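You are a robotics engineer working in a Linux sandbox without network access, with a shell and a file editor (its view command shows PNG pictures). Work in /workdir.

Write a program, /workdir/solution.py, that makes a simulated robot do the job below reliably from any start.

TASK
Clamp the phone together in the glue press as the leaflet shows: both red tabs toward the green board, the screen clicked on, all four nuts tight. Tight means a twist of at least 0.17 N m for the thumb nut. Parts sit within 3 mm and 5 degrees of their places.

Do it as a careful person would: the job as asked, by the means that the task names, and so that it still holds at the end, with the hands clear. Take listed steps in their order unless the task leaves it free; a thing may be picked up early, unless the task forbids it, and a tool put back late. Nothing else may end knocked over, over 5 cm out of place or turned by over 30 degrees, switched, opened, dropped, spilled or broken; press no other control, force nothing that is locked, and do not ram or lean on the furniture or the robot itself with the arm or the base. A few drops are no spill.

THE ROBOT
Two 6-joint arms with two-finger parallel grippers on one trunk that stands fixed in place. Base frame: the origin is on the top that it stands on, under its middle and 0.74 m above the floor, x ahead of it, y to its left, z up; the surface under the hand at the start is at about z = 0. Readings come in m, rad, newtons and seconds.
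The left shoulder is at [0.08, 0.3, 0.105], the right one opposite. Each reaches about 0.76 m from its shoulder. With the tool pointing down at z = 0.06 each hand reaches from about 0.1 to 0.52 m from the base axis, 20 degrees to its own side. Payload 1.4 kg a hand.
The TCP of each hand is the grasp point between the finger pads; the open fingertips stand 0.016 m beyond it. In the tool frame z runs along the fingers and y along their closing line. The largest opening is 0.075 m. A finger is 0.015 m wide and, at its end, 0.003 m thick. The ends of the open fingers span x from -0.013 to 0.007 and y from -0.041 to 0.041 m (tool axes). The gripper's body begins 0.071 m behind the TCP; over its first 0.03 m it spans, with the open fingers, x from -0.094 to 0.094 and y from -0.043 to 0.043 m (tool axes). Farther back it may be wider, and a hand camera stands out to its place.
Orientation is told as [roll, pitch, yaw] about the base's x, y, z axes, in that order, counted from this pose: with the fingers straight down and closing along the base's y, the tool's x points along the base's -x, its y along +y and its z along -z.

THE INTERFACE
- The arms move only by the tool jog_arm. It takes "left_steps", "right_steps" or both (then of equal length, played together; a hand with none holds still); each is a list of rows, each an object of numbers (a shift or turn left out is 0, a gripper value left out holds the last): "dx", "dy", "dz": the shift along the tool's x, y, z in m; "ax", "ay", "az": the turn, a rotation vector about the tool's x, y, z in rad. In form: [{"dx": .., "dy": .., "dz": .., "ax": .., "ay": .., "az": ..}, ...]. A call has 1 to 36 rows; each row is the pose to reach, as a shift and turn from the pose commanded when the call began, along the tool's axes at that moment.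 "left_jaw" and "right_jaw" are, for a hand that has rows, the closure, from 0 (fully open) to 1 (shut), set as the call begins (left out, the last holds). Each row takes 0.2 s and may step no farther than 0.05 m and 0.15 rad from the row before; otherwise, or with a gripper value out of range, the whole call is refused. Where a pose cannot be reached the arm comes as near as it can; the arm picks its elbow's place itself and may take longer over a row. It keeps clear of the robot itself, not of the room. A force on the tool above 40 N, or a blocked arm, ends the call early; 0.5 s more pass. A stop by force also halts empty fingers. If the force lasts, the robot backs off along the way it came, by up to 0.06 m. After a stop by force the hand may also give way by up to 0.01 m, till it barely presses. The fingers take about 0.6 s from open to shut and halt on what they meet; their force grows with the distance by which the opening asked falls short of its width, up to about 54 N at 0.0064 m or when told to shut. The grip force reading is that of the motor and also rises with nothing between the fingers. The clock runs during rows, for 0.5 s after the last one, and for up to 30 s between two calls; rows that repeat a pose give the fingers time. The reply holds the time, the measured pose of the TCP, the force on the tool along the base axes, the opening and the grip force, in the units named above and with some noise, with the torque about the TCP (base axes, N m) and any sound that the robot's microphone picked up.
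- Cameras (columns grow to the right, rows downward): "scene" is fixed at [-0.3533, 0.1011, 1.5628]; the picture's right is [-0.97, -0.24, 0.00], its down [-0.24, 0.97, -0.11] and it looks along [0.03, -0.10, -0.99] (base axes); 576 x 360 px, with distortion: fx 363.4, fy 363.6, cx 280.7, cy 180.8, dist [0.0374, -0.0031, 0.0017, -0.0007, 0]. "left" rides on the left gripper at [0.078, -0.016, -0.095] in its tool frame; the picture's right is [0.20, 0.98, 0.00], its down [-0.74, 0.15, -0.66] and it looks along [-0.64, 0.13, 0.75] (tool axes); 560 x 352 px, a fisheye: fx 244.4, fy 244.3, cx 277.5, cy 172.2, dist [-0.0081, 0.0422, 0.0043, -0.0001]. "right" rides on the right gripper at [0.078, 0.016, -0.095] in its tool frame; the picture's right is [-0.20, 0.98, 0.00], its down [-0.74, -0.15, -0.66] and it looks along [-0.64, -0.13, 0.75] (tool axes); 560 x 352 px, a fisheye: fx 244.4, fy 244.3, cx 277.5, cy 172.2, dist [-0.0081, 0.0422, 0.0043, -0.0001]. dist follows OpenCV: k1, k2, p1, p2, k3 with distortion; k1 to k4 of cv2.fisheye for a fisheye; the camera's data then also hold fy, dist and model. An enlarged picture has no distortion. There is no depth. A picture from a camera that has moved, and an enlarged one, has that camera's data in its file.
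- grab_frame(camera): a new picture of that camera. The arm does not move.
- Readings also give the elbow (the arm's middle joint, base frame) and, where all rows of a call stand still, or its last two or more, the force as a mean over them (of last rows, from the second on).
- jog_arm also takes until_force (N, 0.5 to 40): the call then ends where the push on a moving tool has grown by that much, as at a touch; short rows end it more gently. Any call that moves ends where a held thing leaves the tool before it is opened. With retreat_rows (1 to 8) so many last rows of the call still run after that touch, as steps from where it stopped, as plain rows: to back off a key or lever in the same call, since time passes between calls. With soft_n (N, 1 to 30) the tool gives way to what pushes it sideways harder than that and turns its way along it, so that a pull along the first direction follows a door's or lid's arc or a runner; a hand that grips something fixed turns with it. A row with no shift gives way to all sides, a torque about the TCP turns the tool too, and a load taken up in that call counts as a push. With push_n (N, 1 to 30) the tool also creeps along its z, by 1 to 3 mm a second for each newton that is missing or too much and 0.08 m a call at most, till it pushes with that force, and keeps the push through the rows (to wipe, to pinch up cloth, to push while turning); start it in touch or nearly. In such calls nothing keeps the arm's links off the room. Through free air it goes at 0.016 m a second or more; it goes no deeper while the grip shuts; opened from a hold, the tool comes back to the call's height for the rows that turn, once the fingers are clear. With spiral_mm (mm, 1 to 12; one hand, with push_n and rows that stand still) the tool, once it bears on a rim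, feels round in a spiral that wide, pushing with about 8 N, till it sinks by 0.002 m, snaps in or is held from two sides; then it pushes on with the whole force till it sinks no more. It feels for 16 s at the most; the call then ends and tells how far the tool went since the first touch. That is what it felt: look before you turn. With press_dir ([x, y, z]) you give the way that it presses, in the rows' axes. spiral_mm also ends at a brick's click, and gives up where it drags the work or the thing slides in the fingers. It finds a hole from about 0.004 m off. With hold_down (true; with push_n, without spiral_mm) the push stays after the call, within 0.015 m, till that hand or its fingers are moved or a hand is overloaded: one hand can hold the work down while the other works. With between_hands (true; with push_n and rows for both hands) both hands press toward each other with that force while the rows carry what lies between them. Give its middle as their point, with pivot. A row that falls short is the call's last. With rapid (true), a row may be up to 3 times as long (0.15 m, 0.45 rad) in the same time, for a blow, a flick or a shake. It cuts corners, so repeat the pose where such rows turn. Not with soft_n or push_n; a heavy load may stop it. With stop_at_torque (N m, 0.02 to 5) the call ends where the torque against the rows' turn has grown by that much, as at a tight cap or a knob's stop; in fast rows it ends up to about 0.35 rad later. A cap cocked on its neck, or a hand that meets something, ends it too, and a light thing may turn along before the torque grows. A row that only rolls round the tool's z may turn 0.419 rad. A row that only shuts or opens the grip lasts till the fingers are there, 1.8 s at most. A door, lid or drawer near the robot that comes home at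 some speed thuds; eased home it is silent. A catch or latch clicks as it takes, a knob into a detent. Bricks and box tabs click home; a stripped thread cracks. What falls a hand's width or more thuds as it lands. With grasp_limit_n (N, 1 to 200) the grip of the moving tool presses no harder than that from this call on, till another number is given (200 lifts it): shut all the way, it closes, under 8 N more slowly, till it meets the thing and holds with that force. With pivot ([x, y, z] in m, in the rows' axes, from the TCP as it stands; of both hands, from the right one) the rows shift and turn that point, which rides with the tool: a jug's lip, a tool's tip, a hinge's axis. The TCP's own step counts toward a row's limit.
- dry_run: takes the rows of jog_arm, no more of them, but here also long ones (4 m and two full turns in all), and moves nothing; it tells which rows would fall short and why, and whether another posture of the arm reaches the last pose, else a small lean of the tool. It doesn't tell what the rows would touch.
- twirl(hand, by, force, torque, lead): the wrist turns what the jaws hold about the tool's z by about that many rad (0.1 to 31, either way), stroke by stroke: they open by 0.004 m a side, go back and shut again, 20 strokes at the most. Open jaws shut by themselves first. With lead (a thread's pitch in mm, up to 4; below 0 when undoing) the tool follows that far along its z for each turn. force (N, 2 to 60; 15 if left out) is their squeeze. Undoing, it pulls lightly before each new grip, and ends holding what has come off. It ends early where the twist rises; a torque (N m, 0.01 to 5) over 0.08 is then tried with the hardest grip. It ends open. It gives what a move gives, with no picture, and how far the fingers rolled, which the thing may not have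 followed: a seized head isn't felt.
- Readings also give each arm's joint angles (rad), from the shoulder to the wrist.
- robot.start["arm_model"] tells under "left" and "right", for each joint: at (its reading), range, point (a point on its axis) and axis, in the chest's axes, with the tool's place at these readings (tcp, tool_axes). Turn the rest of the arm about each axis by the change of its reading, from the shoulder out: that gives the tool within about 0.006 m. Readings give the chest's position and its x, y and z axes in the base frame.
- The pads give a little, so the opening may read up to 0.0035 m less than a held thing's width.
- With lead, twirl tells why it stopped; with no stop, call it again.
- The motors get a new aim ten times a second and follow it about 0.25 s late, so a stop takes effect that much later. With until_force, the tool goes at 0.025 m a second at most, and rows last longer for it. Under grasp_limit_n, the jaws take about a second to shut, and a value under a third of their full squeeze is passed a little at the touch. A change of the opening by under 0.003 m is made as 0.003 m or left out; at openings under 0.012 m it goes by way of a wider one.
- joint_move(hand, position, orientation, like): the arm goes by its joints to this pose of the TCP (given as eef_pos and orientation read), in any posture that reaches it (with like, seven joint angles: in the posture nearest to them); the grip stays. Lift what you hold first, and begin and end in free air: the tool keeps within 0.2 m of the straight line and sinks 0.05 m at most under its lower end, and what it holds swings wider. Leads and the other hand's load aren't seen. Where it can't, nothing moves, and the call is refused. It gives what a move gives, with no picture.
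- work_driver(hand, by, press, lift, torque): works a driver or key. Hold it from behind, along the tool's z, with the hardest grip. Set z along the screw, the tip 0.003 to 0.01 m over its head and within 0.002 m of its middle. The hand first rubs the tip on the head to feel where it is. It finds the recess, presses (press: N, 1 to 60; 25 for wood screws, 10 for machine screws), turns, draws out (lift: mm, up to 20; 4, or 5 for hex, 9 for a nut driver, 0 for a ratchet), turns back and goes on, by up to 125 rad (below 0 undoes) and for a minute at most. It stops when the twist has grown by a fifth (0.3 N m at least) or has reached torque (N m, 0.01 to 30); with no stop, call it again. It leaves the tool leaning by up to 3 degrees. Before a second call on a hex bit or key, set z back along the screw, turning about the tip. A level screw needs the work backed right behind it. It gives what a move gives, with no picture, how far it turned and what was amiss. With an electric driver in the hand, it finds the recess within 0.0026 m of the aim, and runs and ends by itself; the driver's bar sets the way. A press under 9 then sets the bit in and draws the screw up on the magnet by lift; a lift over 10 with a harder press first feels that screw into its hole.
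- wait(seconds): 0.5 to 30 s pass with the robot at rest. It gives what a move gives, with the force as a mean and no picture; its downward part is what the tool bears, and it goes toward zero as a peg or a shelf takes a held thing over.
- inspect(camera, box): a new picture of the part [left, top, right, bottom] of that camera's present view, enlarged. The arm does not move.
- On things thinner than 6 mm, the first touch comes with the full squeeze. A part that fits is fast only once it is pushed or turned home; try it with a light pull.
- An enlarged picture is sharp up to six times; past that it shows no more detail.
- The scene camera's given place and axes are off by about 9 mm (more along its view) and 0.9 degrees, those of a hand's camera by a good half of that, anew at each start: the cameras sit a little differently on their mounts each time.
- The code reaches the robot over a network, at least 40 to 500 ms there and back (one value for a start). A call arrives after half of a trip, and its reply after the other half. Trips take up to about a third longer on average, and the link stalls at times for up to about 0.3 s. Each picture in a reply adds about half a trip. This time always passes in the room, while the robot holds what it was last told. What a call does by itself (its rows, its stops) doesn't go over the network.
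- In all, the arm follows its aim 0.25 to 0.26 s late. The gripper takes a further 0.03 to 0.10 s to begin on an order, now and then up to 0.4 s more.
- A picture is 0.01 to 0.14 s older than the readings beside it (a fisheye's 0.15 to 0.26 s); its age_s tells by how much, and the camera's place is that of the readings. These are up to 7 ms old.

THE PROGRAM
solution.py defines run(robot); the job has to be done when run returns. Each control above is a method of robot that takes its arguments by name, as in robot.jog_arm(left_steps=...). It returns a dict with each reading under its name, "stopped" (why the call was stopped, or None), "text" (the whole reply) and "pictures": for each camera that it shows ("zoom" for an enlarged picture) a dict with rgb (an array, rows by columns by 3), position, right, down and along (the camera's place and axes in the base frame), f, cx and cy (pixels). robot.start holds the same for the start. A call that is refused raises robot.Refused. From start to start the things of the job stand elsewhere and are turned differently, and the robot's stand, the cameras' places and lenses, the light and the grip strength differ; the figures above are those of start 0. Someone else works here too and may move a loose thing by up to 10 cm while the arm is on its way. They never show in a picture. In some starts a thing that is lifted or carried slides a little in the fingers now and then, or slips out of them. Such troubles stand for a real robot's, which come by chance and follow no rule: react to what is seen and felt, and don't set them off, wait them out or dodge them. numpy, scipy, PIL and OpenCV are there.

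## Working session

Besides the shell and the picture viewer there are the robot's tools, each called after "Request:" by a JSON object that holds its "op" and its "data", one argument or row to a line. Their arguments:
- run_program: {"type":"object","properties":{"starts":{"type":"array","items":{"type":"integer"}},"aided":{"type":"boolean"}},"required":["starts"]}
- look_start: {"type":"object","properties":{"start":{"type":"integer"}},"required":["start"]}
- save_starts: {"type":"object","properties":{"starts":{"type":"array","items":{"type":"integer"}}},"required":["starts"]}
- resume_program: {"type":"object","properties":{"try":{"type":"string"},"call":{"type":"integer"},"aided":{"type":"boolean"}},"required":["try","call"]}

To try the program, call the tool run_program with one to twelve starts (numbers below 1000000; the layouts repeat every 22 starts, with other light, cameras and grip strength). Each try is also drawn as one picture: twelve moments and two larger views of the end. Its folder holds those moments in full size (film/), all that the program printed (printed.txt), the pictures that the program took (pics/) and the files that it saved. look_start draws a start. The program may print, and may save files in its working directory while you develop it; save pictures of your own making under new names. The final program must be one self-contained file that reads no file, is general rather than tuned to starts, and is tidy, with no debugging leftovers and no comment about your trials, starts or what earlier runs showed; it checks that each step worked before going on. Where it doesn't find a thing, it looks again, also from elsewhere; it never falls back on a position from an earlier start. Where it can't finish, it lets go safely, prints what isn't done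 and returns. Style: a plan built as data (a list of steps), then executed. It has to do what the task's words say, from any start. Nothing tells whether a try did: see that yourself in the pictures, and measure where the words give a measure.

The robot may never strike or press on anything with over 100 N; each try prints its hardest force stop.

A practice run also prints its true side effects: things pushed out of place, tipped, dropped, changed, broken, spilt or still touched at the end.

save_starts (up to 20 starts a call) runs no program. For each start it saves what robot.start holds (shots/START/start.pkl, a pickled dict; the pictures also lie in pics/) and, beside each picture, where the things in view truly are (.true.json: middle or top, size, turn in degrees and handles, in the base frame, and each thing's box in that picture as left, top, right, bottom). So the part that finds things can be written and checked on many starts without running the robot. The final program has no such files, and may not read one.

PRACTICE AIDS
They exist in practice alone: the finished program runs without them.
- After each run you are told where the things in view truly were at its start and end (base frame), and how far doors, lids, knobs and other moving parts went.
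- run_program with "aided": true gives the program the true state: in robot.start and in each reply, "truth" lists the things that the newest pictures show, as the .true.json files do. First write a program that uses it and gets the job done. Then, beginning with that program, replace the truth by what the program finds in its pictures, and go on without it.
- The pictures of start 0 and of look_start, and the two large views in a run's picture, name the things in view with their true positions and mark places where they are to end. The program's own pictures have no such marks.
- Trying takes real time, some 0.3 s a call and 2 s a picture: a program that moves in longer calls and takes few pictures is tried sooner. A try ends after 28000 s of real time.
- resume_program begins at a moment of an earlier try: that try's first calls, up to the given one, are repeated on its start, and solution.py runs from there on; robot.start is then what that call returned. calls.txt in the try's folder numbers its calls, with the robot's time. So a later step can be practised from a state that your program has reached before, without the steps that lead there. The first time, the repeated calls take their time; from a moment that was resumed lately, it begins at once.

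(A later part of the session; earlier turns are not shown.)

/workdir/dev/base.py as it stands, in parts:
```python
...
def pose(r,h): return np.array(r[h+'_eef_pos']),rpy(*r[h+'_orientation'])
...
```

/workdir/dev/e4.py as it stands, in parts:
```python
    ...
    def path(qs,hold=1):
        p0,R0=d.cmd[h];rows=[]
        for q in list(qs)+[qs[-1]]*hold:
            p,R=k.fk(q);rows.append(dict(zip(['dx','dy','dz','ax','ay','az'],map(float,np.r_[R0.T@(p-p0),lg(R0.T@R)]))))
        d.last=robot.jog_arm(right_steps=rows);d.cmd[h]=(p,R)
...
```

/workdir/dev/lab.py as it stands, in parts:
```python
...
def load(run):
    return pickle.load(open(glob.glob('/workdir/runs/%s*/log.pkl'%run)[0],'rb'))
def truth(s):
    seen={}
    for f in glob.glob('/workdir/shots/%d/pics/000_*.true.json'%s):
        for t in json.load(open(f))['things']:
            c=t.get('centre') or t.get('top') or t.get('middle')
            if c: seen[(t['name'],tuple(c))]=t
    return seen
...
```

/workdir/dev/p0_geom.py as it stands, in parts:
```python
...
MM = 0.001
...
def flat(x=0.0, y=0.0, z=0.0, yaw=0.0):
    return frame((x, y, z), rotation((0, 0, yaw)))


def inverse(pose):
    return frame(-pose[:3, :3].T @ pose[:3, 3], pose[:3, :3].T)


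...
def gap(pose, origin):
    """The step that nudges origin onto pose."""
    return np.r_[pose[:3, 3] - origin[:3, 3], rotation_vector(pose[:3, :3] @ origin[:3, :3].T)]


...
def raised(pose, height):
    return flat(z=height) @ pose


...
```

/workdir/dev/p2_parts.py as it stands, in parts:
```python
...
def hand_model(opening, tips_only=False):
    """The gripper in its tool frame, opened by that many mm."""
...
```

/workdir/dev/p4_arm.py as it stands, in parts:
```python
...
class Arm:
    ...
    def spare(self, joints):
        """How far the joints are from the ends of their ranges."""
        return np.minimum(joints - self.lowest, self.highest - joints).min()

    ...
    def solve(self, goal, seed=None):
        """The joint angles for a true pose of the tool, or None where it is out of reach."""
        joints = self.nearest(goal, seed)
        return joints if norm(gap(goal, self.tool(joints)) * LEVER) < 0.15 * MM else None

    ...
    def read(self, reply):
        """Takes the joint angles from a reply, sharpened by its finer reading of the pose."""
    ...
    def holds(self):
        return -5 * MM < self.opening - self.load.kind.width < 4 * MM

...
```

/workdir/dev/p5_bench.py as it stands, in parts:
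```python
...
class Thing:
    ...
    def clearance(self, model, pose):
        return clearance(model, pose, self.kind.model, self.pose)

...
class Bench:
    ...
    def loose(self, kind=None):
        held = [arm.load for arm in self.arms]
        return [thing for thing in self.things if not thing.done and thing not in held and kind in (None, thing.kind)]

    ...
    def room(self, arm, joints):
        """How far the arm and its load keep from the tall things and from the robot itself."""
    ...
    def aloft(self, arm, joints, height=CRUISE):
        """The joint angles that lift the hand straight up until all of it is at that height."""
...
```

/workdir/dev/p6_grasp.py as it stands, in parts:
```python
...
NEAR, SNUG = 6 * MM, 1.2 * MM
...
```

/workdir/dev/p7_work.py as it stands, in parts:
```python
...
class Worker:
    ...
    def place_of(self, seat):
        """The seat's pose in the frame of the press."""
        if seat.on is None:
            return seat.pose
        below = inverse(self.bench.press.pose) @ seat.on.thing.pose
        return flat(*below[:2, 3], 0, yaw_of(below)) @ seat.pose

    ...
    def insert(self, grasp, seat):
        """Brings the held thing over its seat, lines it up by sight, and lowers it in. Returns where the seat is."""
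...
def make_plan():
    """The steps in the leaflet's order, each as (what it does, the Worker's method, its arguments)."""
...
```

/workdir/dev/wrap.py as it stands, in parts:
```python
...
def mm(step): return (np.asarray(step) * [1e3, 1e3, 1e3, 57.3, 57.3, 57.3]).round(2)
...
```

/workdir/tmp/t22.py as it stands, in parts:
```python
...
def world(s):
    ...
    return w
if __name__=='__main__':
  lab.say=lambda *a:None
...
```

```bash
cd /workdir && sed -n 291,530p dev/p7_work.py; cat dev/lab.py
```

```text
    def clicked(self):
        return [sound for sound in self.bench.sounds if sound != "crack"][-1:] == ["snap"]

    # The nuts

    def sweep(self, arm, point):
        """The longest run of yaws, clockwise, through which the upright hand can turn a nut at that point."""
        def free(yaw):
            joints = arm.solve(over_nut(point, yaw))
            return (joints is not None and arm.solve(raised(over_nut(point, yaw), 0.025), joints) is not None
                    and arm.spare(joints) > 0.04 and self.bench.room(arm, joints) > 0.01)

        yaws = arm.azimuth(point) + np.arange(2.2, -2.2, -TURN_STEP)
        return max((list(run) for good, run in itertools.groupby(yaws, free) if good), key=len, default=[])

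    def can_turn(self, goal):
        """A test of whether a grasp leaves the hand upright at the goal, with room for a long first stroke."""
        sweeps = {arm: self.sweep(arm, goal[:3, 3]) for arm in self.bench.arms}

        def suits(arm, goal, grip):
            yaw = yaw_of((goal @ inverse(grip))[:3, :3] @ DOWN)
            return tilt_of(grip) < 0.02 and any(abs(wrapped(yaw - free)) < TURN_STEP / 2 for free in sweeps[arm][:-14])

        return suits

    def stroke(self, arm, tool, point, angle, step=TURN_STEP, **options):
        """Turns the hand clockwise about the point, beginning in the pose tool. Returns whether nothing stopped it."""
        path = [arm.nearest(tool, arm.joints)]
        for share in np.linspace(0, 1, int(abs(angle) / step) + 2)[1:]:
            path.append(arm.nearest(spun(tool, point, -angle * share), path[-1]))
        return arm.play([arm.lead(b, a) for a, b in zip(path, path[1:])] + [path[-1]], **options)

    def start_nut(self, seat):
        """Sets a nut on the stud and turns it until a light pull shows that the thread holds it."""
        nut = self.fallen_in(seat)
        if nut is None:
            grasp = self.fetch(seat)
            if not any(self.catch_thread(grasp, seat) for _ in range(4)):
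                raise Trouble("the nut does not catch its thread")
            nut = self.let_go(grasp.arm)
        nut.pose, nut.done, seat.thing = self.bench.press.pose @ seat.pose, True, nut

    def catch_thread(self, grasp, seat):
        arm, place = grasp.arm, self.insert(grasp, seat)
        point, tool = place[:3, 3], raised(place, -MM) @ inverse(arm.grip)
        angle = wrapped(yaw_of(tool[:3, :3] @ DOWN) - self.sweep(arm, point)[-1] - 2.5) + 2.5
        self.stroke(arm, tool, point, angle, stop_at_torque=0.2)
        before = arm.tool()
        arm.rise(6 * MM)
        say('  pull', round(angle, 2), mm(gap(arm.tool(), before)), arm.reply[arm.hand + '_contact_force'], mm(gap(before @ arm.grip, place)))
        caught = gap(arm.tool(), before)[2] < 3.7 * MM
        arm.relax()
        return caught

    def sight_nut(self, arm, seat):
        """Where this hand now sees the foot of the seat's nut."""
        bench, nut = self.bench, seat.thing
        view, press = self.survey_press(arm, np.vstack([carry(nut.pose, NUT.model.corners * 1.3),
                                                        carry(bench.press.pose, press_marks(seat.pose))]))
        shift = press @ inverse(bench.press.pose)
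        expected = shift @ flat(*(bench.press.pose @ seat.pose)[:2, 3], nut.pose[2, 3])
        fit = fit_closely([view], NUT.model, expected, [0.3 * MM, 0.3 * MM, 3 * MM, 0.003, 0.003, 0.001], bench.scene(nut))
        say('  nut', round(fit.support, 2), fit.count, mm(gap(fit.pose, expected)), 'z %.1f' % ((inverse(press) @ fit.pose)[2, 3] / MM))
        if fit.support < 0.5:
            return None
        nut.pose = inverse(shift) @ fit.pose
        return fit.pose[:3, 3]

    def straddle(self, seat, stroke):
        """Brings open fingers down around the seat's nut, with room for a stroke of that length if may be.

        Returns the arm, the nut's foot, the hand's yaw and the length of stroke that there is room for.
        """
        bench, nut = self.bench, seat.thing
        sweeps = {arm: self.sweep(arm, nut.pose[:3, 3]) for arm in bench.arms}
        arm = max(bench.arms, key=lambda arm: min(len(sweeps[arm]), stroke / TURN_STEP) * (0.7 if arm.parked else 1))
        yaws = sweeps[arm]
        if len(yaws) < 4:
            raise Trouble("a nut is out of reach")
        spare = max(0, len(yaws) - 1 - int(stroke / TURN_STEP)) // 2
        for yaw in (yaws[spare], yaws[-1 - spare], yaws[len(yaws) // 2]):
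            bench.travel(arm, arm.nearest(raised(over_nut(nut.pose[:3, 3], yaw), 0.02)), **arm.jaw(AROUND_NUT))
            point = self.sight_nut(arm, seat)
            if point is not None:
                break
        else:
            nut.done, seat.thing = False, None
            bench.miss(nut)
            raise Trouble("a nut does not show on its stud")
        if yaw != yaws[spare]:
            bench.travel(arm, arm.nearest(raised(over_nut(point, yaws[spare]), 0.02)))
        if norm(arm.reach(arm.nearest(over_nut(point, yaws[spare]), arm.joints), 4 * MM)[:3]) > 3 * MM:
            raise Trouble("the fingers did not get down beside a nut")
        return arm, point, yaws[spare], yaws[spare] - yaws[-1 - spare]

    def grip_nut(self, arm, squeeze):
        arm.shift_jaws(0, grasp_limit_n=squeeze)
        if abs(arm.opening - NUT.width) > 3 * MM:
            raise Trouble("the fingers have missed a nut")

    def run_down(self, seat, height):
        """Spins a nut down its stud, stroke by stroke, until its foot is at that height in mm or it meets the bar."""
        for _ in range(3):
            if seat.thing is None:
                self.start_nut(seat)
            arm, point, yaw, length = self.straddle(seat, 3.4)
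            nut, free = seat.thing, True
            angle = whole = (nut.pose[2, 3] - height * MM) / PITCH * 2 * np.pi
            while free and angle > 0.4:
                self.grip_nut(arm, NUT.squeeze)
                start = arm.tool()
                free = self.stroke(arm, over_nut(point, yaw), point, min(length, angle), stop_at_torque=0.18)
                gone = wrapped(yaw_of(start) - yaw_of(arm.tool()) - 2) + 2
                arm.drag.append(arm.twist())
                sunk = gone * PITCH / (2 * np.pi)
                angle, point, nut.pose = angle - gone, point - (0, 0, sunk), raised(nut.pose, -sunk)
                say('  stroke %.2f, %.1f left' % (gone, angle), arm.opening, mm(gap(start, over_nut(point, yaw)))[:3], mm(gap(arm.tool(), over_nut(point, yaw)))[:3], arm.reply[arm.hand + '_contact_force'], arm.reply[arm.hand + '_ft_torque'])
                arm.shift_jaws(AROUND_NUT)
                if free and angle > 0.4:
                    self.stroke(arm, over_nut(point, yaw - gone), point, -gone, 2 * TURN_STEP, rapid=True)
            arm.rise(0.02)
            if whole < 8 or self.sight_nut(arm, seat) is not None and nut.pose[2, 3] < (height + 0.8) * MM:
                return
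        raise Trouble("a nut does not run down its stud")

    def wind(self, seat):
        """Turns a nut in small steps until it takes the full twist, by a quarter turn at most. Returns the angle."""
        arm, point, yaw, length = self.straddle(seat, 1.6)
        self.grip_nut(arm, 200)
        angle, twists = 0.0, [0.0]
        while np.mean(twists[-2:]) < TIGHT and twists[-1] < 1.2 * TIGHT and angle < min(length, 1.6) - 0.06:
            angle += 0.065 if twists[-1] > 0.5 * TIGHT or angle == 0 else 0.13
            arm.play([arm.nearest(over_nut(point, yaw - angle), arm.joints)] * 2)
            twists.append(arm.twist() - np.median(arm.drag))
        say('  wind %.2f' % angle, np.round(twists[1:], 2), 'drag %.2f' % np.median(arm.drag), arm.opening, arm.reply[arm.hand + '_finger_force'])
        arm.shift_jaws(AROUND_NUT)
        arm.rise(0.02)
        return angle if max(twists) >= TIGHT else np.inf

    def tighten(self, seats):
        """Winds the nuts on crosswise, round after round, until none of them gives much any more."""
        for seat in seats:
            if seat.thing is None:
                self.run_down(seat, NUT_FREE)
        angles = []
        for seat in itertools.islice(itertools.cycle(seats), 12 * len(seats)):
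            angles.append(self.wind(seat))
            last = np.array(angles[-len(seats):])
            if len(angles) >= 2 * len(seats) and max(angles[-2 * len(seats):]) < np.inf and last.max() < 0.5 and last.mean() < 0.35:
                return
        raise Trouble("the nuts do not get tight")

    def inspect_work(self, seats):
        """Makes sure that the screen is still clicked on, and that the parts on top still sit in their places."""
        unseen = list(seats)
        for overview in self.overviews(self.nearer_arm(), self.bench.press.pose[:3, 3]):
            unseen = [seat for seat in unseen if not self.seated(seat, seat.thing, *overview, 3 * MM)]
            if not unseen:
                break
        else:
            raise Trouble(f"the {unseen[0].kind.name} does not show in its place")
        if not self.clicked() or "crack" in self.bench.sounds:
            raise Trouble("something was heard to give way in the press")


def over_nut(point, yaw):
    """The pose of the upright tool that holds a nut whose foot is at the point."""
    return flat(*point, yaw) @ frame((0, 0, NUT.tips + TIP * MM), DOWN)


def squared(seen, planned):
    """The grip once the closing fingers have centred the thing and turned it to face them."""
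    step = gap(seen, planned)
    return nudged(planned, step * [1, 0, 1, 0, 1, 0])


def press_marks(place):
    """Points of the press around a place in it, that a picture of that place should take in."""
    points = np.array([(x, y, 0.02) for x in (-0.05, 0.05) for y in (-0.06, 0.06)])
    return points + [0.7, 0, 0] * place[:3, 3]


# ---------------------------------------------------------------- the plan

# Heights of a nut's foot in mm: just free of its bar, and bearing lightly on it.
NUT_FREE, NUT_SNUG = 53.1, 52.55


def make_plan():
    """The steps in the leaflet's order, each as (what it does, the Worker's method, its arguments)."""
    stops = [Seat(STOP, side * PIN_X, 0, 12, side * 90, 10.1) for side in (1, -1)]
    body = Seat(BODY, 0, 0, 20, 0, 18, 0.3)
    battery = Seat(BATTERY, -10.5, 0, 22, 0, 4.5, 0, 1.3, on=body)
    screen = Seat(SCREEN, 0, 0, 28, 0, 10, 0.3, on=body)
    pad = Seat(PAD, 0, 0, 29, 0, 9, 0.3)
    plate = Seat(PLATE, 0, 0, 37, 0, 1, 0.5)
    bars = [Seat(BAR, side * STUD_X, 0, 43, 90, 16, 1) for side in (1, -1)]
    nuts = [Seat(NUT, x * STUD_X, y * STUD_Y, 58.2, 0, 0.8) for x, y in ((1, 1), (-1, -1), (1, -1), (-1, 1))]
    return [
        ("find the press and the parts", Worker.get_ready),
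        *((f"put end stop {n} on its pins", Worker.fit_part, seat) for n, seat in enumerate(stops, 1)),
        ("lay the phone body between the stops", Worker.fit_part, body),
        ("lay the battery in, its tab toward the board", Worker.fit_part, battery),
        ("lay the screen on, its tab toward the board", Worker.fit_part, screen),
        ("click the screen on", Worker.click, screen),
        ("lay the pad on the screen", Worker.fit_part, pad),
        ("lay the pressure plate on the pad", Worker.fit_part, plate),
        *((f"put clamp bar {n} over its studs", Worker.fit_part, seat) for n, seat in enumerate(bars, 1)),
        *((f"screw nut {n} on", Worker.run_down, seat, NUT_FREE) for n, seat in enumerate(nuts, 1)),
        *((f"bring nut {n} to bear on its bar", Worker.run_down, seat, NUT_SNUG) for n, seat in enumerate(nuts, 1)),
        ("tighten the nuts crosswise", Worker.tighten, nuts),
        ("look the work over", Worker.inspect_work, [*stops, plate, *bars]),
    ]


def attempt(robot, action, *arguments, tries=1, mend=None):
    """Runs the action until it works, mending after each trouble. Returns whether it has worked."""
    for _ in range(tries):
        try:
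            action(*arguments)
            return True
        except (Trouble, robot.Refused) as trouble:
            print(f"Trouble: {trouble}.")
            say('TROUBLE')
            if mend:
                attempt(robot, mend, tries=3)
    return False


def run(robot):
    worker, plan = Worker(robot), make_plan()
    while plan:
        _, method, *arguments = plan[0]
        if not attempt(robot, method, worker, *arguments, tries=6, mend=worker.recover):
            break
        plan.pop(0)
    if worker.bench.press and not attempt(robot, worker.withdraw, tries=2, mend=worker.recover):
        plan.append(("draw the hands back",))
    print("Not done: " + "; ".join(step[0] for step in plan) + "." if plan else "The phone is clamped in the press.")
"""development helpers (not part of the solution)"""
import os,pickle,sys,time,glob,json
_D=os.path.dirname(os.path.abspath(__file__))
for _f in sorted(glob.glob(_D+'/p[0-9]*.py')): exec(compile(open(_f).read(),_f,'exec'))
np.set_printoptions(precision=4,suppress=True,linewidth=170)
def overlay(view,items,scene=(),k=1,reach=3,gain=1.3):
    im=np.clip(view.image[:,:,::-1]*gain,0,255).astype(np.uint8);im=cv2.resize(im,None,fx=k,fy=k,interpolation=cv2.INTER_CUBIC)
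    for m,T in items:
        idx,n,off,cl=match_edges(view,m,T,[s for s in scene if s[1] is not T],reach)
        for p,o,c in zip(view.project(carry(T,m.points[idx])),off,cl):
            col=(0,255,0) if abs(o)<1.3 and c>.25 else (255,0,255)
            cv2.circle(im,tuple(((p+.5)*k*16-8).astype(int).tolist()),14,col,-1,cv2.LINE_AA,4)
    return im
def tile(ims,cols,out='/workdir/tmp/a.png',size=None):
    if size: ims=[cv2.resize(a,(size,int(size*a.shape[0]/a.shape[1])),interpolation=cv2.INTER_AREA) for a in ims]
    W=max(a.shape[1] for a in ims);rows=[]
    for i in range(0,len(ims),cols):
        r=ims[i:i+cols];row=np.zeros((max(a.shape[0] for a in r),W*cols,3),np.uint8)
        for j,a in enumerate(r): row[:a.shape[0],j*W:j*W+a.shape[1]]=a
        rows.append(row)
    cv2.imwrite(out,np.vstack(rows))
def fit_params(build,par,free,obs,iters=4,verbose=True):
    """obs: list of [views,pose,spread,scene,expected(,variant)]; refines free entries of dict par"""
    from scipy.spatial import cKDTree
    for it in range(iters):
        cache={}
        def get(var):
            if var not in cache:
                m=build(par,*var);D=[];key=lambda a:np.c_[a.points,a.normals[0]*1e-3+a.normals[1]*1e-3,a.owner]
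                for k in free:
                    q=dict(par);q[k]+=.01;m2=build(q,*var)
                    d,j=cKDTree(key(m2)).query(key(m));dd=(m2.points[j]-m.points)/.01
                    dd-=m.tangents*np.sum(dd*m.tangents,1)[:,None];dd[norm(dd)>3e-3]=0;D.append(dd)
                cache[var]=m,np.array(D)
            return cache[var]
        H=np.eye(len(free))*1.;g=np.zeros(len(free));R=[]
        for o in obs:
            views,T,sp,scene,ex=o[:5];m,D=get(tuple(o[5:]));f=fit_pose(views,m,T,sp,scene,(6,4,3,2),ex);o[1]=T=f.pose
            A=[];b=[];w=[]
            for v in views:
                idx,n,off,cl=match_edges(v,m,T,scene,8 if it<iters-3 else 3);W=carry(T,m.points[idx]);L=carry(inverse(v.pose),W)
                pull=(np.c_[n,-np.sum(n*L[:,:2],1)/L[:,2]]*v.f/L[:,2:])@v.pose[:3,:3].T
                A.append(np.c_[pull,np.cross(W-T[:3,3],pull),np.einsum('kni,ni->nk',D[:,idx],pull@T[:3,:3])]);b.append(off);w.append(cl/(1+(off/(3 if it<iters-3 else .8))**2))
            A=np.vstack(A);b=np.concatenate(b);w=np.concatenate(w);N=A.T@(A*w[:,None]);r=A.T@(w*b);P=np.diag(1/np.square(sp));N[:6,:6]+=P;r[:6]+=P@gap(ex,T)
            S=N[6:,:6]@np.linalg.inv(N[:6,:6]);H+=N[6:,6:]-S@N[:6,6:];g+=r[6:]-S@r[:6];R.append(np.abs(b[w>.1]))
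        d=np.linalg.solve(H,g)
        for k,x in zip(free,d): par[k]+=x
        if verbose and it in(0,iters-1): print('med %.3f'%np.median(np.concatenate(R)),' '.join('%s=%.2f(%.2f)'%(k,par[k],s) for k,s in zip(free,np.sqrt(np.diag(np.linalg.inv(H))))))
    return par
def ortho(view,T,z,xr,yr,k=8,gamma=.6,grid=10,plane='xy'):
    xs=np.arange(xr[0],xr[1],1/k)+.5/k;ys=np.arange(yr[1],yr[0],-1/k)-.5/k;X,Y=np.meshgrid(xs,ys);Z=np.full(X.shape,z)
    P=np.stack({'xy':[X,Y,Z],'xz':[X,Z,Y],'yz':[Z,X,Y]}[plane],-1)*MM
    im=(255*(np.clip(sample(view.image,view.project(carry(T,P))),0,255)/255)**gamma)[:,:,::-1].astype(np.uint8).copy()
    for x in range(-200,200,grid):
        u=int((x-xr[0])*k);v=int((yr[1]-x)*k)
        cv2.line(im,(u,0),(u,8),(0,255,255));cv2.putText(im,str(x),(u-8,20),0,.35,(0,255,255));cv2.line(im,(0,v),(8,v),(0,255,255));cv2.putText(im,str(x),(9,v+4),0,.35,(0,255,255))
        for y in range(-200,200,grid): cv2.circle(im,(u,int((yr[1]-y)*k)),1,(0,255,255),-1)
    return im
exec(open(_D+'/wrap.py').read())
def load(run):
    return pickle.load(open(glob.glob('/workdir/runs/%s*/log.pkl'%run)[0],'rb'))
def truth(s):
    seen={}
    for f in glob.glob('/workdir/shots/%d/pics/000_*.true.json'%s):
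        for t in json.load(open(f))['things']:
            c=t.get('centre') or t.get('top') or t.get('middle')
            if c: seen[(t['name'],tuple(c))]=t
    return seen
NAMES={'end stop':STOP,'open phone body':BODY,'slim battery':BATTERY,'replacement screen':SCREEN,'press pad':PAD,'pressure plate':PLATE,'clamp bar':BAR,'thumb nut':NUT}
def true_poses(tr):
    out=[]
    for (name,c),t in tr.items():
        if name in NAMES:
            k=NAMES[name]; yaw=np.radians(t['yaw']+(90 if k in(STOP,BAR) else 0))
            T=flat(*c,yaw)@frame(-k.model.middle); out.append((k,T,t.get('tilt',0)))
    return out
def mkview(image,f,centre,fish,pose):
    v=View.__new__(View); v.image,v.f,v.centre,v.fisheye,v.pose=image,f,centre,fish,pose
    v.size=np.array(image.shape[1::-1]); v.hsv=cv2.cvtColor(image,cv2.COLOR_RGB2HSV); v.shades={}; return v
def replay(run,exp,upto=None):
    exec(open(_D+'/'+exp+'.py').read(),globals()); log=load(run); logged_run(None,job,old=log[:upto] if upto else log); return log
def record(run,exp,upto=None,quiet=True,src=None):
    """replays a run with its own solution.py and records the fits in enlarged pictures"""
    d=glob.glob('/workdir/runs/%s*/'%run)[0]; g={'__name__':'x'}
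    exec(compile(open(src or d+'solution.py').read(),'sol','exec'),g)
    rec=[]; orig=g['fit_pose']
    def fp(views,model,start,spread,scene=(),reaches=(12,6,3,2),expected=None):
        f=orig(views,model,start,spread,scene,reaches,expected); v=views[0]
        if len(views)==1 and v.fisheye is None and g['ROBOT'].t>0:
            nm=lambda m:next((k for k,x in g.items() if isinstance(x,g['Kind']) and x.model is m),None)
            rec.append(dict(n=len(g['ROBOT'].log)-1,kind=nm(model),caller=[fr.name for fr in __import__('traceback').extract_stack()[-4:-1]],start=start,pose=f.pose,spread=spread,reaches=reaches,support=f.support,count=f.count,
                 view=(v.image.astype(np.float16),v.f,v.centre,v.fisheye,v.pose),opening=[a.opening for a in g['W'].bench.arms if not a.parked][:1],fingers=v.riders[0][1] if v.riders else None,scene=[(nm(m),T) for m,T in scene]))
        return f
    g['fit_pose']=fp
    if quiet: g['say']=lambda *a:None
    log=load(run); init=g['Logged'].__init__
    g['Logged'].__init__=lambda s,robot,old=None,upto_=None:init(s,None,log[:upto] if upto else log,None)
    g['checkpoint']=lambda *a:None; g['run'](None)
    pickle.dump(rec,open('/workdir/tmp/rec_%s.pkl'%run,'wb')); return g
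def recs(run):
    out=[]
    for r in pickle.load(open('/workdir/tmp/rec_%s.pkl'%run,'rb')):
        if r['kind'] is None: continue
        v=mkview(r['view'][0].astype(np.float32),*r['view'][1:]); v.riders=[(hand_model(round(r['opening'][0]*1e3)),r['fingers'])] if r['fingers'] is not None else ()
        r['v']=v; r['K']=globals()[r['kind']]; r['sc']=[(globals()[k].model,T) for k,T in r['scene'] if k]; r['who']=next((c for c in r['caller'][::-1] if c not in('refit','<listcomp>','<genexpr>')),''); out.append(r)
    return out
```

```bash
cd /workdir && cat > tmp/t23.py <<'EOF'
import sys; sys.path.insert(0,'/workdir/tmp'); from t22 import *
for s in map(int,sys.argv[1:]):
    w=world(s); b=w.bench; tr=truth(s)
    print('start',s,'press est',mm(gap(b.press.pose,np.eye(4))))
    for (name,c),t in sorted(tr.items()):
        print('   ',name,np.round(np.array(c)*1e3),t.get('yaw'),t.get('tilt'),np.round(np.array(t['size'])*1e3))
EOF
python tmp/t23.py 2 9 15 19
```

```text
start 2 press est [287.85 -70.3    0.     0.     0.   -90.32]
    clamp bar [ 400. -255.   17.] 3.0 0 [ 18. 120.  10.]
    clamp bar [ 450. -252.   17.] 3.0 0 [ 18. 120.  10.]
    end stop [438. -21.  13.] -21.0 0 [32. 76. 26.]
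    end stop [ 451. -122.   13.] 87.0 0 [32. 76. 26.]
    open phone body [228. 162.  15.] -88.0 0 [124.  58.   6.]
    parts rest [321. 165.   6.] -88.0 0 [ 72. 260.  12.]
    parts rest [ 338. -257.    6.] -87.0 0 [ 72. 280.  12.]
    press pad [ 236. -262.   16.] -87.0 0 [122.  57.   8.]
    pressure plate [163.  18.  19.] -104.0 13 [123.  58.  26.]
    replacement screen [324. 165.  13.] -88.0 0 [124.  58.   2.]
    scrap tray [370. 460.  12.] -90.0 0 [110. 100.  24.]
    slim battery [347. -78.  10.] 2.0 13 [65. 36.  4.]
    thumb nut [62. 91.  7.] 78.0 0 [24. 24. 14.]
    thumb nut [ 270. -163.    7.] 33.0 0 [24. 24. 14.]
    thumb nut [341.  57.   7.] 59.0 0 [24. 24. 14.]
    thumb nut [ 351. -380.    7.] 153.0 0 [24. 24. 14.]
start 9 press est [295.06  34.2    0.     0.     0.   -90.55]
    clamp bar [ 413. -213.   17.] 23.0 0 [ 18. 120.  10.]
    clamp bar [ 459. -194.   17.] 23.0 0 [ 18. 120.  10.]
    cracked lcd [240. 520.  15.] -90.0 0 [47. 40.  5.]
    end stop [435.  69.  13.] 9.0 0 [32. 76. 26.]
    end stop [468. -45.  13.] 27.0 0 [32. 76. 26.]
    open phone body [236. 230.  15.] -74.0 0 [124.  58.   6.]
    parts rest [325. 256.   6.] -74.0 0 [ 72. 260.  12.]
    parts rest [ 356. -237.    6.] -67.0 0 [ 72. 280.  12.]
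    press pad [ 261. -277.   16.] -67.0 0 [122.  57.   8.]
    pressure plate [ 347. -241.   25.] -67.0 0 [123.  58.  26.]
    replacement screen [328. 257.  13.] -74.0 0 [124.  58.   2.]
    scrap tray [370. 510.  12.] -90.0 0 [110. 100.  24.]
    slim battery [334. 217.  16.] 133.0 0 [65. 36.  4.]
    thumb nut [341.  86.   7.] 178.0 0 [24. 24. 14.]
    thumb nut [382.   2.   7.] -89.0 0 [24. 24. 14.]
    thumb nut [435. 141.   7.] -50.0 0 [24. 24. 14.]
start 15 press est [235.91  99.38   0.     0.     0.   -90.95]
    clamp bar [ 404. -149.   17.] -5.0 0 [ 18. 120.  10.]
    clamp bar [ 454. -154.   17.] -5.0 0 [ 18. 120.  10.]
    end stop [436. 129.  13.] -152.0 0 [32. 76. 26.]
    end stop [475. -18.  13.] 11.0 0 [32. 76. 26.]
    leaflet [614. 110. 133.] -90.0 0 [420. 193. 265.]
    open phone body [202. 377.  15.] -107.0 0 [124.  58.   6.]
    parts rest [290. 349.   6.] -107.0 0 [ 72. 260.  12.]
    parts rest [ 342. -144.    6.] -95.0 0 [ 72. 280.  12.]
    press pad [ 240. -135.   16.] -95.0 0 [122.  57.   8.]
    pressure plate [ 332. -143.   25.] -95.0 0 [123.  58.  26.]
    replacement screen [293. 349.  13.] -107.0 0 [124.  58.   2.]
    scrap tray [370. 610.  12.] -90.0 0 [110. 100.  24.]
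    slim battery [278. 202.  14.] 17.0 0 [65. 36.  4.]
    thumb nut [335.  -8.   7.] -57.0 0 [24. 24. 14.]
    thumb nut [384.  57.   7.] 173.0 0 [24. 24. 14.]
    thumb nut [407. 204.   7.] -168.0 0 [24. 24. 14.]
start 19 press est [256.77 208.75   0.     0.     0.   -90.91]
    clamp bar [398. -30.  17.] 3.0 0 [ 18. 120.  10.]
    clamp bar [448. -28.  17.] 3.0 0 [ 18. 120.  10.]
    end stop [331.  78.  13.] -95.0 0 [32. 76. 26.]
    end stop [368. 240.  13.] -165.0 0 [32. 76. 26.]
    leaflet [614. 210. 133.] -90.0 0 [420. 193. 265.]
    open phone body [111. 483.  15.] -104.0 0 [124.  58.   6.]
    parts rest [201. 460.   6.] -104.0 0 [ 72. 260.  12.]
    parts rest [336. -33.   6.] -87.0 0 [ 72. 280.  12.]
    press pad [233. -37.  16.] -87.0 0 [122.  57.   8.]
    pressure plate [144. 134.  19.] 48.0 6 [123.  58.  26.]
    replacement screen [204. 460.  13.] -104.0 0 [124.  58.   2.]
    slim battery [259. 330.   2.] 179.0 0 [65. 36.  4.]
    thumb nut [367. 521.   7.] 92.0 0 [24. 24. 14.]
    thumb nut [475. 122.   7.] 127.0 0 [24. 24. 14.]
    thumb nut [476. 372.   7.] 36.0 0 [24. 24. 14.]
    thumb nut [519. -35.   7.] -120.0 0 [24. 24. 14.]
```

```bash
cd /workdir && cat > tmp/t24.py <<'EOF'
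import sys; sys.path.insert(0,'/workdir/tmp'); from t22 import *
import collections
def why(w,arm,tool,thing,opening):
    bench=w.bench
    joints=arm.solve(tool)
    if joints is None: return 'reach'
    above=arm.solve(raised(tool,.035),joints)
    if above is None: return 'reach above'
    if min(arm.spare(joints),arm.spare(above))<.03: return 'spare'
    r=[bench.room(arm,q) for q in (joints,above,bench.aloft(arm,above))]
    if min(r)<5*MM: return 'room%d'%np.argmin(r)
    hand=hand_model(round(opening/MM))
    c=[o.kind.name for o in (bench.press,*bench.things) if o is not thing and min(o.clearance(hand,raised(tool,l)) for l in (2.5*MM,.012))<SNUG]
    return 'ok' if not c else 'hit '+c[0]
def report(w,seat):
    b=w.bench; goal=raised(b.press.pose@w.place_of(seat),seat.drop)
    for th in b.loose(seat.kind):
        print(th.kind.name,mm(gap(th.pose,np.eye(4))))
        for arm in b.arms:
            c=collections.Counter((why(w,arm,th.pose@h,th,th.kind.width+.007),why(w,arm,goal@inverse(g),th,th.kind.width+.006)) for _,h,g in holds(th.kind))
            print('  ',arm.hand,c.most_common())
if __name__=='__main__':
  for s,k in ((2,1),(9,2),(15,2),(19,4)):
    w=world(s); seat=make_plan()[k][2]; seat.on=None; print('start',s); report(w,seat)
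EOF
python tmp/t24.py
```

```text
start 2
end stop [443.79 -23.22  -0.     0.     0.    69.01]
   left [(('reach', 'ok'), 46), (('ok', 'reach'), 45), (('reach', 'reach'), 38), (('reach', 'reach above'), 16), (('reach above', 'reach'), 14), (('ok', 'reach above'), 6), (('reach above', 'ok'), 5), (('reach', 'spare'), 3), (('spare', 'reach above'), 2), (('spare', 'reach'), 1), (('spare', 'spare'), 1), (('reach', 'hit glue press'), 1)]
   right [(('reach', 'reach'), 89), (('ok', 'ok'), 53), (('reach', 'ok'), 27), (('reach above', 'ok'), 5), (('spare', 'ok'), 3), (('reach', 'reach above'), 1)]
end stop [ 451.32 -115.81    0.      0.      0.    177.01]
   left [(('reach', 'reach'), 83), (('reach', 'ok'), 51), (('reach', 'reach above'), 24), (('hit glue press', 'reach'), 7), (('ok', 'reach'), 5), (('reach', 'spare'), 4), (('reach above', 'reach'), 2), (('spare', 'reach'), 1), (('reach', 'hit glue press'), 1)]
   right [(('reach', 'ok'), 88), (('ok', 'reach'), 56), (('reach', 'reach'), 16), (('hit glue press', 'reach'), 10), (('reach above', 'reach'), 7), (('reach', 'reach above'), 1)]
start 9
end stop [441.12  69.97   0.     0.     0.    99.01]
   left [(('reach', 'reach'), 89), (('ok', 'ok'), 66), (('reach', 'ok'), 17), (('reach above', 'ok'), 3), (('spare', 'ok'), 2), (('reach', 'reach above'), 1)]
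   right [(('reach', 'ok'), 79), (('reach', 'reach'), 49), (('ok', 'reach'), 21), (('reach', 'reach above'), 12), (('reach above', 'reach'), 7), (('reach', 'spare'), 6), (('spare', 'reach'), 3), (('reach', 'hit glue press'), 1)]
end stop [473.52 -42.19  -0.     0.     0.   117.01]
   left [(('reach', 'reach'), 89), (('reach', 'ok'), 53), (('ok', 'ok'), 30), (('reach above', 'ok'), 4), (('spare', 'ok'), 1), (('reach', 'reach above'), 1)]
   right [(('reach', 'ok'), 39), (('reach', 'reach'), 30), (('ok', 'ok'), 22), (('reach above', 'reach'), 19), (('ok', 'reach'), 19), (('reach above', 'ok'), 16), (('room0', 'reach'), 7), (('spare', 'reach'), 5), (('reach above', 'reach above'), 4), (('ok', 'reach above'), 4), (('reach', 'reach above'), 4), (('reach above', 'spare'), 2), (('reach', 'spare'), 2), (('ok', 'spare'), 2), (('spare', 'ok'), 2), (('reach', 'hit glue press'), 1)]
start 15
end stop [430.53 126.09  -0.     0.     0.   -62.  ]
   left [(('reach', 'ok'), 88), (('ok', 'reach'), 48), (('room0', 'reach'), 25), (('reach', 'reach'), 10), (('reach above', 'reach'), 3), (('spare', 'reach'), 3), (('reach', 'hit glue press'), 1)]
   right [(('reach', 'reach'), 104), (('reach', 'reach above'), 28), (('reach', 'ok'), 22), (('reach', 'spare'), 12), (('reach above', 'ok'), 9), (('spare', 'ok'), 2), (('room0', 'room0'), 1)]
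end stop [481.09 -16.82  -0.     0.     0.   101.01]
   left [(('reach', 'reach'), 89), (('reach', 'ok'), 50), (('room0', 'ok'), 29), (('reach above', 'ok'), 8), (('spare', 'ok'), 1), (('reach', 'hit glue press'), 1)]
   right [(('room0', 'reach'), 47), (('reach', 'reach'), 39), (('reach', 'ok'), 33), (('reach', 'reach above'), 23), (('reach above', 'reach'), 17), (('reach', 'spare'), 12), (('reach above', 'reach above'), 4), (('spare', 'reach above'), 1), (('spare', 'reach'), 1), (('reach', 'room0'), 1)]
start 19
battery [259.   330.    -0.25   0.     0.   179.01]
   left [(('reach', 'ok'), 44), (('hit glue press', 'ok'), 25), (('room1', 'reach'), 8), (('reach above', 'ok'), 5), (('room2', 'reach'), 5), (('room0', 'ok'), 1), (('hit glue press', 'spare'), 1), (('reach', 'hit glue press'), 1)]
   right [(('reach', 'reach'), 80), (('reach', 'ok'), 8), (('reach', 'spare'), 1), (('reach', 'reach above'), 1)]
```

```bash
cd /workdir && grep -h "leaflet" runs/*/printed.txt | head -20; for s in $(seq 0 19); do python - <<EOF
import json,glob
o=set()
for f in glob.glob('/workdir/shots/$s/pics/000_*.true.json'):
    for t in json.load(open(f))['things']:
        if t['name'] in('leaflet',) or 'press'==t['name'] or 'glue' in t['name']: o.add((t['name'],tuple(t.get('centre') or t.get('top') or t.get('middle')),t['yaw']))
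print($s,o)
EOF
done; ls runs | tail -30
```

```text
[#16 t=32 r=54] leaflet 403 0.65 [ 12.77 346.1    2.73  -0.1   -0.34  -1.28]
[#16 t=36 r=56] leaflet 475 0.75 [ 31.41 335.6    4.49  -0.24   0.06   2.48]
0 set()
1 set()
2 set()
3 {('leaflet', (0.608, 0.129, 0.133), -91.0)}
4 {('leaflet', (0.608, 0.12, 0.133), -92.0)}
5 {('leaflet', (0.603, -0.108, 0.133), -89.0)}
6 {('leaflet', (0.614, 0.06, 0.133), -90.0)}
7 {('leaflet', (0.573, -0.064, 0.133), -135.0)}
8 set()
9 set()
10 set()
11 set()
12 {('leaflet', (0.599, -0.122, 0.133), -88.0)}
13 set()
14 set()
15 {('leaflet', (0.614, 0.11, 0.133), -90.0)}
16 set()
17 {('leaflet', (0.581, 0.067, 0.133), -89.0)}
18 set()
19 {('leaflet', (0.614, 0.21, 0.133), -90.0)}
002_start1
003_start0
004_start0
005_start0
006_start0
007_start22
008_start12
008_start19
008_start7
008_start9
009_start12
010_start0
010_start12
011_start0
012_start0
013_start0
014_start0
015_start0
017_start0
018_start0
019_start0
```

```bash
cd /workdir && python - <<'EOF'
s=open('tmp/t22.py').read()
s=s.replace("tr=truth(s)\n","""tr=truth(s)
    if s!=7:
        b.press.pose[0,3]=.268; b.leaflet.pose=b.press.pose@flat(y=.34)
    for (name,c),t in tr.items():
        if name=='leaflet': b.leaflet.pose=flat(*c[:2],0,np.radians(t['yaw'])); b.press.pose=b.leaflet.pose@flat(y=-.342) if s!=7 else b.press.pose
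""")
open('tmp/t22.py','w').write(s)
EOF
(python tmp/t22.py 9 15 > tmp/o1.txt 2>&1 &) ; python tmp/t22.py 2 > tmp/o2.txt 2>&1; sleep 20; cat tmp/o1.txt tmp/o2.txt
```

```text
9 [268.  34.] R2.1 L2.8 L0.4 L~ery1.6L0.8 L1.0 R1.4 R0.0 R0.5 R1.4 R0.1[31,31] L0.4[32,14] L0.9[31,31] none 28s
15 [272. 110.] L1.2 L~ery1.3L3.2 L~ody0.0R2.6 L1.2 L1.2 L1.3 R1.1 R1.0 R1.3 L0.4[31,2] L0.0[32,0] L0.0[32,12] none 58s
2 [268. -70.] !!FAIL R1.2 R0.8 L1.9 L1.4 R1.3 R0.0 R0.5 R0.7 R0.0[0,31] R0.0[31,31] R0.1[5,32] !!FAIL[8,31] 78s
```

```bash
cd /workdir && cat > tmp/t25.py <<'EOF'
import sys; sys.path.insert(0,'/workdir/tmp'); from t24 import *
w=world(2); seat=make_plan()[14][2]; print(seat.kind.name); report(w,seat)
EOF
python tmp/t25.py; cat tmp/t14.py
```

```text
thumb nut
thumb nut [62.   91.    0.    0.    0.   78.01]
   left [(('room0', 'reach'), 102), (('reach', 'ok'), 76), (('ok', 'reach'), 48), (('reach', 'reach'), 43), (('room0', 'ok'), 30), (('ok', 'ok'), 18), (('room1', 'reach'), 18), (('room0', 'reach above'), 16), (('reach', 'reach above'), 13), (('room0', 'spare'), 9), (('ok', 'reach above'), 9), (('reach above', 'reach'), 8), (('hit pressure plate', 'reach'), 7), (('room2', 'ok'), 5), (('room2', 'reach'), 5), (('spare', 'reach'), 4), (('room1', 'ok'), 3), (('hit pressure plate', 'ok'), 3), (('hit pressure plate', 'spare'), 2), (('spare', 'ok'), 2), (('reach above', 'ok'), 2), (('hit phone body', 'ok'), 2), (('hit phone body', 'reach'), 2), (('spare', 'reach above'), 1), (('room2', 'spare'), 1), (('spare', 'spare'), 1), (('room1', 'spare'), 1), (('ok', 'spare'), 1)]
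   right [(('reach', 'ok'), 107), (('room2', 'reach'), 66), (('reach', 'reach'), 66), (('ok', 'reach'), 29), (('room2', 'ok'), 29), (('ok', 'ok'), 26), (('room0', 'reach'), 21), (('reach above', 'reach'), 15), (('room0', 'ok'), 10), (('reach', 'reach above'), 10), (('reach', 'spare'), 9), (('room1', 'reach'), 7), (('room2', 'reach above'), 7), (('reach above', 'ok'), 6), (('hit pressure plate', 'ok'), 6), (('spare', 'ok'), 4), (('hit pressure plate', 'reach'), 4), (('spare', 'reach'), 3), (('room0', 'reach above'), 2), (('hit phone body', 'reach'), 2), (('reach above', 'reach above'), 1), (('room1', 'ok'), 1), (('ok', 'reach above'), 1)]
thumb nut [341.  57.   0.   0.   0.  59.]
   left [(('ok', 'reach'), 127), (('reach', 'reach'), 80), (('reach', 'ok'), 76), (('ok', 'ok'), 45), (('reach', 'reach above'), 21), (('ok', 'reach above'), 16), (('hit glue press', 'ok'), 14), (('reach above', 'reach'), 11), (('hit glue press', 'reach'), 10), (('reach', 'spare'), 9), (('ok', 'spare'), 6), (('reach above', 'ok'), 5), (('hit screen', 'reach'), 5), (('spare', 'reach'), 4), (('spare', 'reach above'), 2), (('spare', 'ok'), 1)]
   right [(('reach', 'ok'), 125), (('reach', 'reach'), 101), (('ok', 'reach'), 80), (('ok', 'ok'), 45), (('reach above', 'reach'), 19), (('ok', 'reach above'), 10), (('reach above', 'ok'), 8), (('reach', 'reach above'), 8), (('spare', 'ok'), 7), (('reach', 'spare'), 6), (('hit glue press', 'reach'), 5), (('spare', 'reach'), 4), (('hit end stop', 'ok'), 4), (('hit phone body', 'reach'), 3), (('spare', 'spare'), 3), (('reach above', 'reach above'), 2), (('spare', 'reach above'), 1), (('hit end stop', 'reach'), 1)]
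thumb nut [ 270. -163.    0.    0.    0.   33.]
   left [(('reach', 'reach'), 160), (('reach', 'ok'), 110), (('hit glue press', 'reach'), 60), (('reach', 'reach above'), 32), (('hit glue press', 'ok'), 19), (('reach above', 'reach'), 14), (('reach', 'spare'), 13), (('reach above', 'ok'), 5), (('hit glue press', 'reach above'), 4), (('spare', 'ok'), 4), (('reach above', 'reach above'), 3), (('spare', 'reach'), 3), (('room0', 'ok'), 3), (('reach above', 'spare'), 1), (('hit glue press', 'spare'), 1)]
   right [(('hit glue press', 'reach'), 157), (('hit glue press', 'ok'), 95), (('reach', 'ok'), 87), (('reach', 'reach'), 43), (('hit glue press', 'reach above'), 13), (('reach', 'reach above'), 8), (('spare', 'reach'), 7), (('reach', 'spare'), 6), (('reach above', 'reach'), 6), (('spare', 'ok'), 4), (('reach above', 'ok'), 3), (('hit glue press', 'spare'), 3)]
thumb nut [ 351.   -380.      0.      0.      0.    153.01]
   left [(('reach', 'reach'), 237), (('reach', 'ok'), 141), (('reach', 'reach above'), 39), (('reach', 'spare'), 15)]
   right [(('ok', 'ok'), 120), (('ok', 'reach'), 100), (('reach', 'reach'), 96), (('reach', 'ok'), 61), (('ok', 'reach above'), 17), (('ok', 'spare'), 6), (('hit clamp bar', 'reach'), 6), (('reach above', 'ok'), 5), (('spare', 'reach'), 4), (('reach above', 'reach'), 4), (('spare', 'ok'), 3), (('reach', 'reach above'), 3), (('reach', 'spare'), 3), (('hit pad', 'reach'), 3), (('spare', 'reach above'), 1)]
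import sys; sys.path.insert(0,'/workdir/dev'); from lab import *; import lab
log=load(sys.argv[1]); ims=[]
for n in map(int,sys.argv[2:]):
    r=lab._unpack(log[n][2]); p=list(r['pictures'].values())[0]; im=(255*(p['rgb'][:,:,::-1]/255)**.7).astype(np.uint8).copy(); cv2.putText(im,str(n),(5,20),0,.7,(0,255,255),2); ims.append(im)
tile(ims,2 if len(ims)<5 else 3,size=700 if len(ims)<5 else 520)
```

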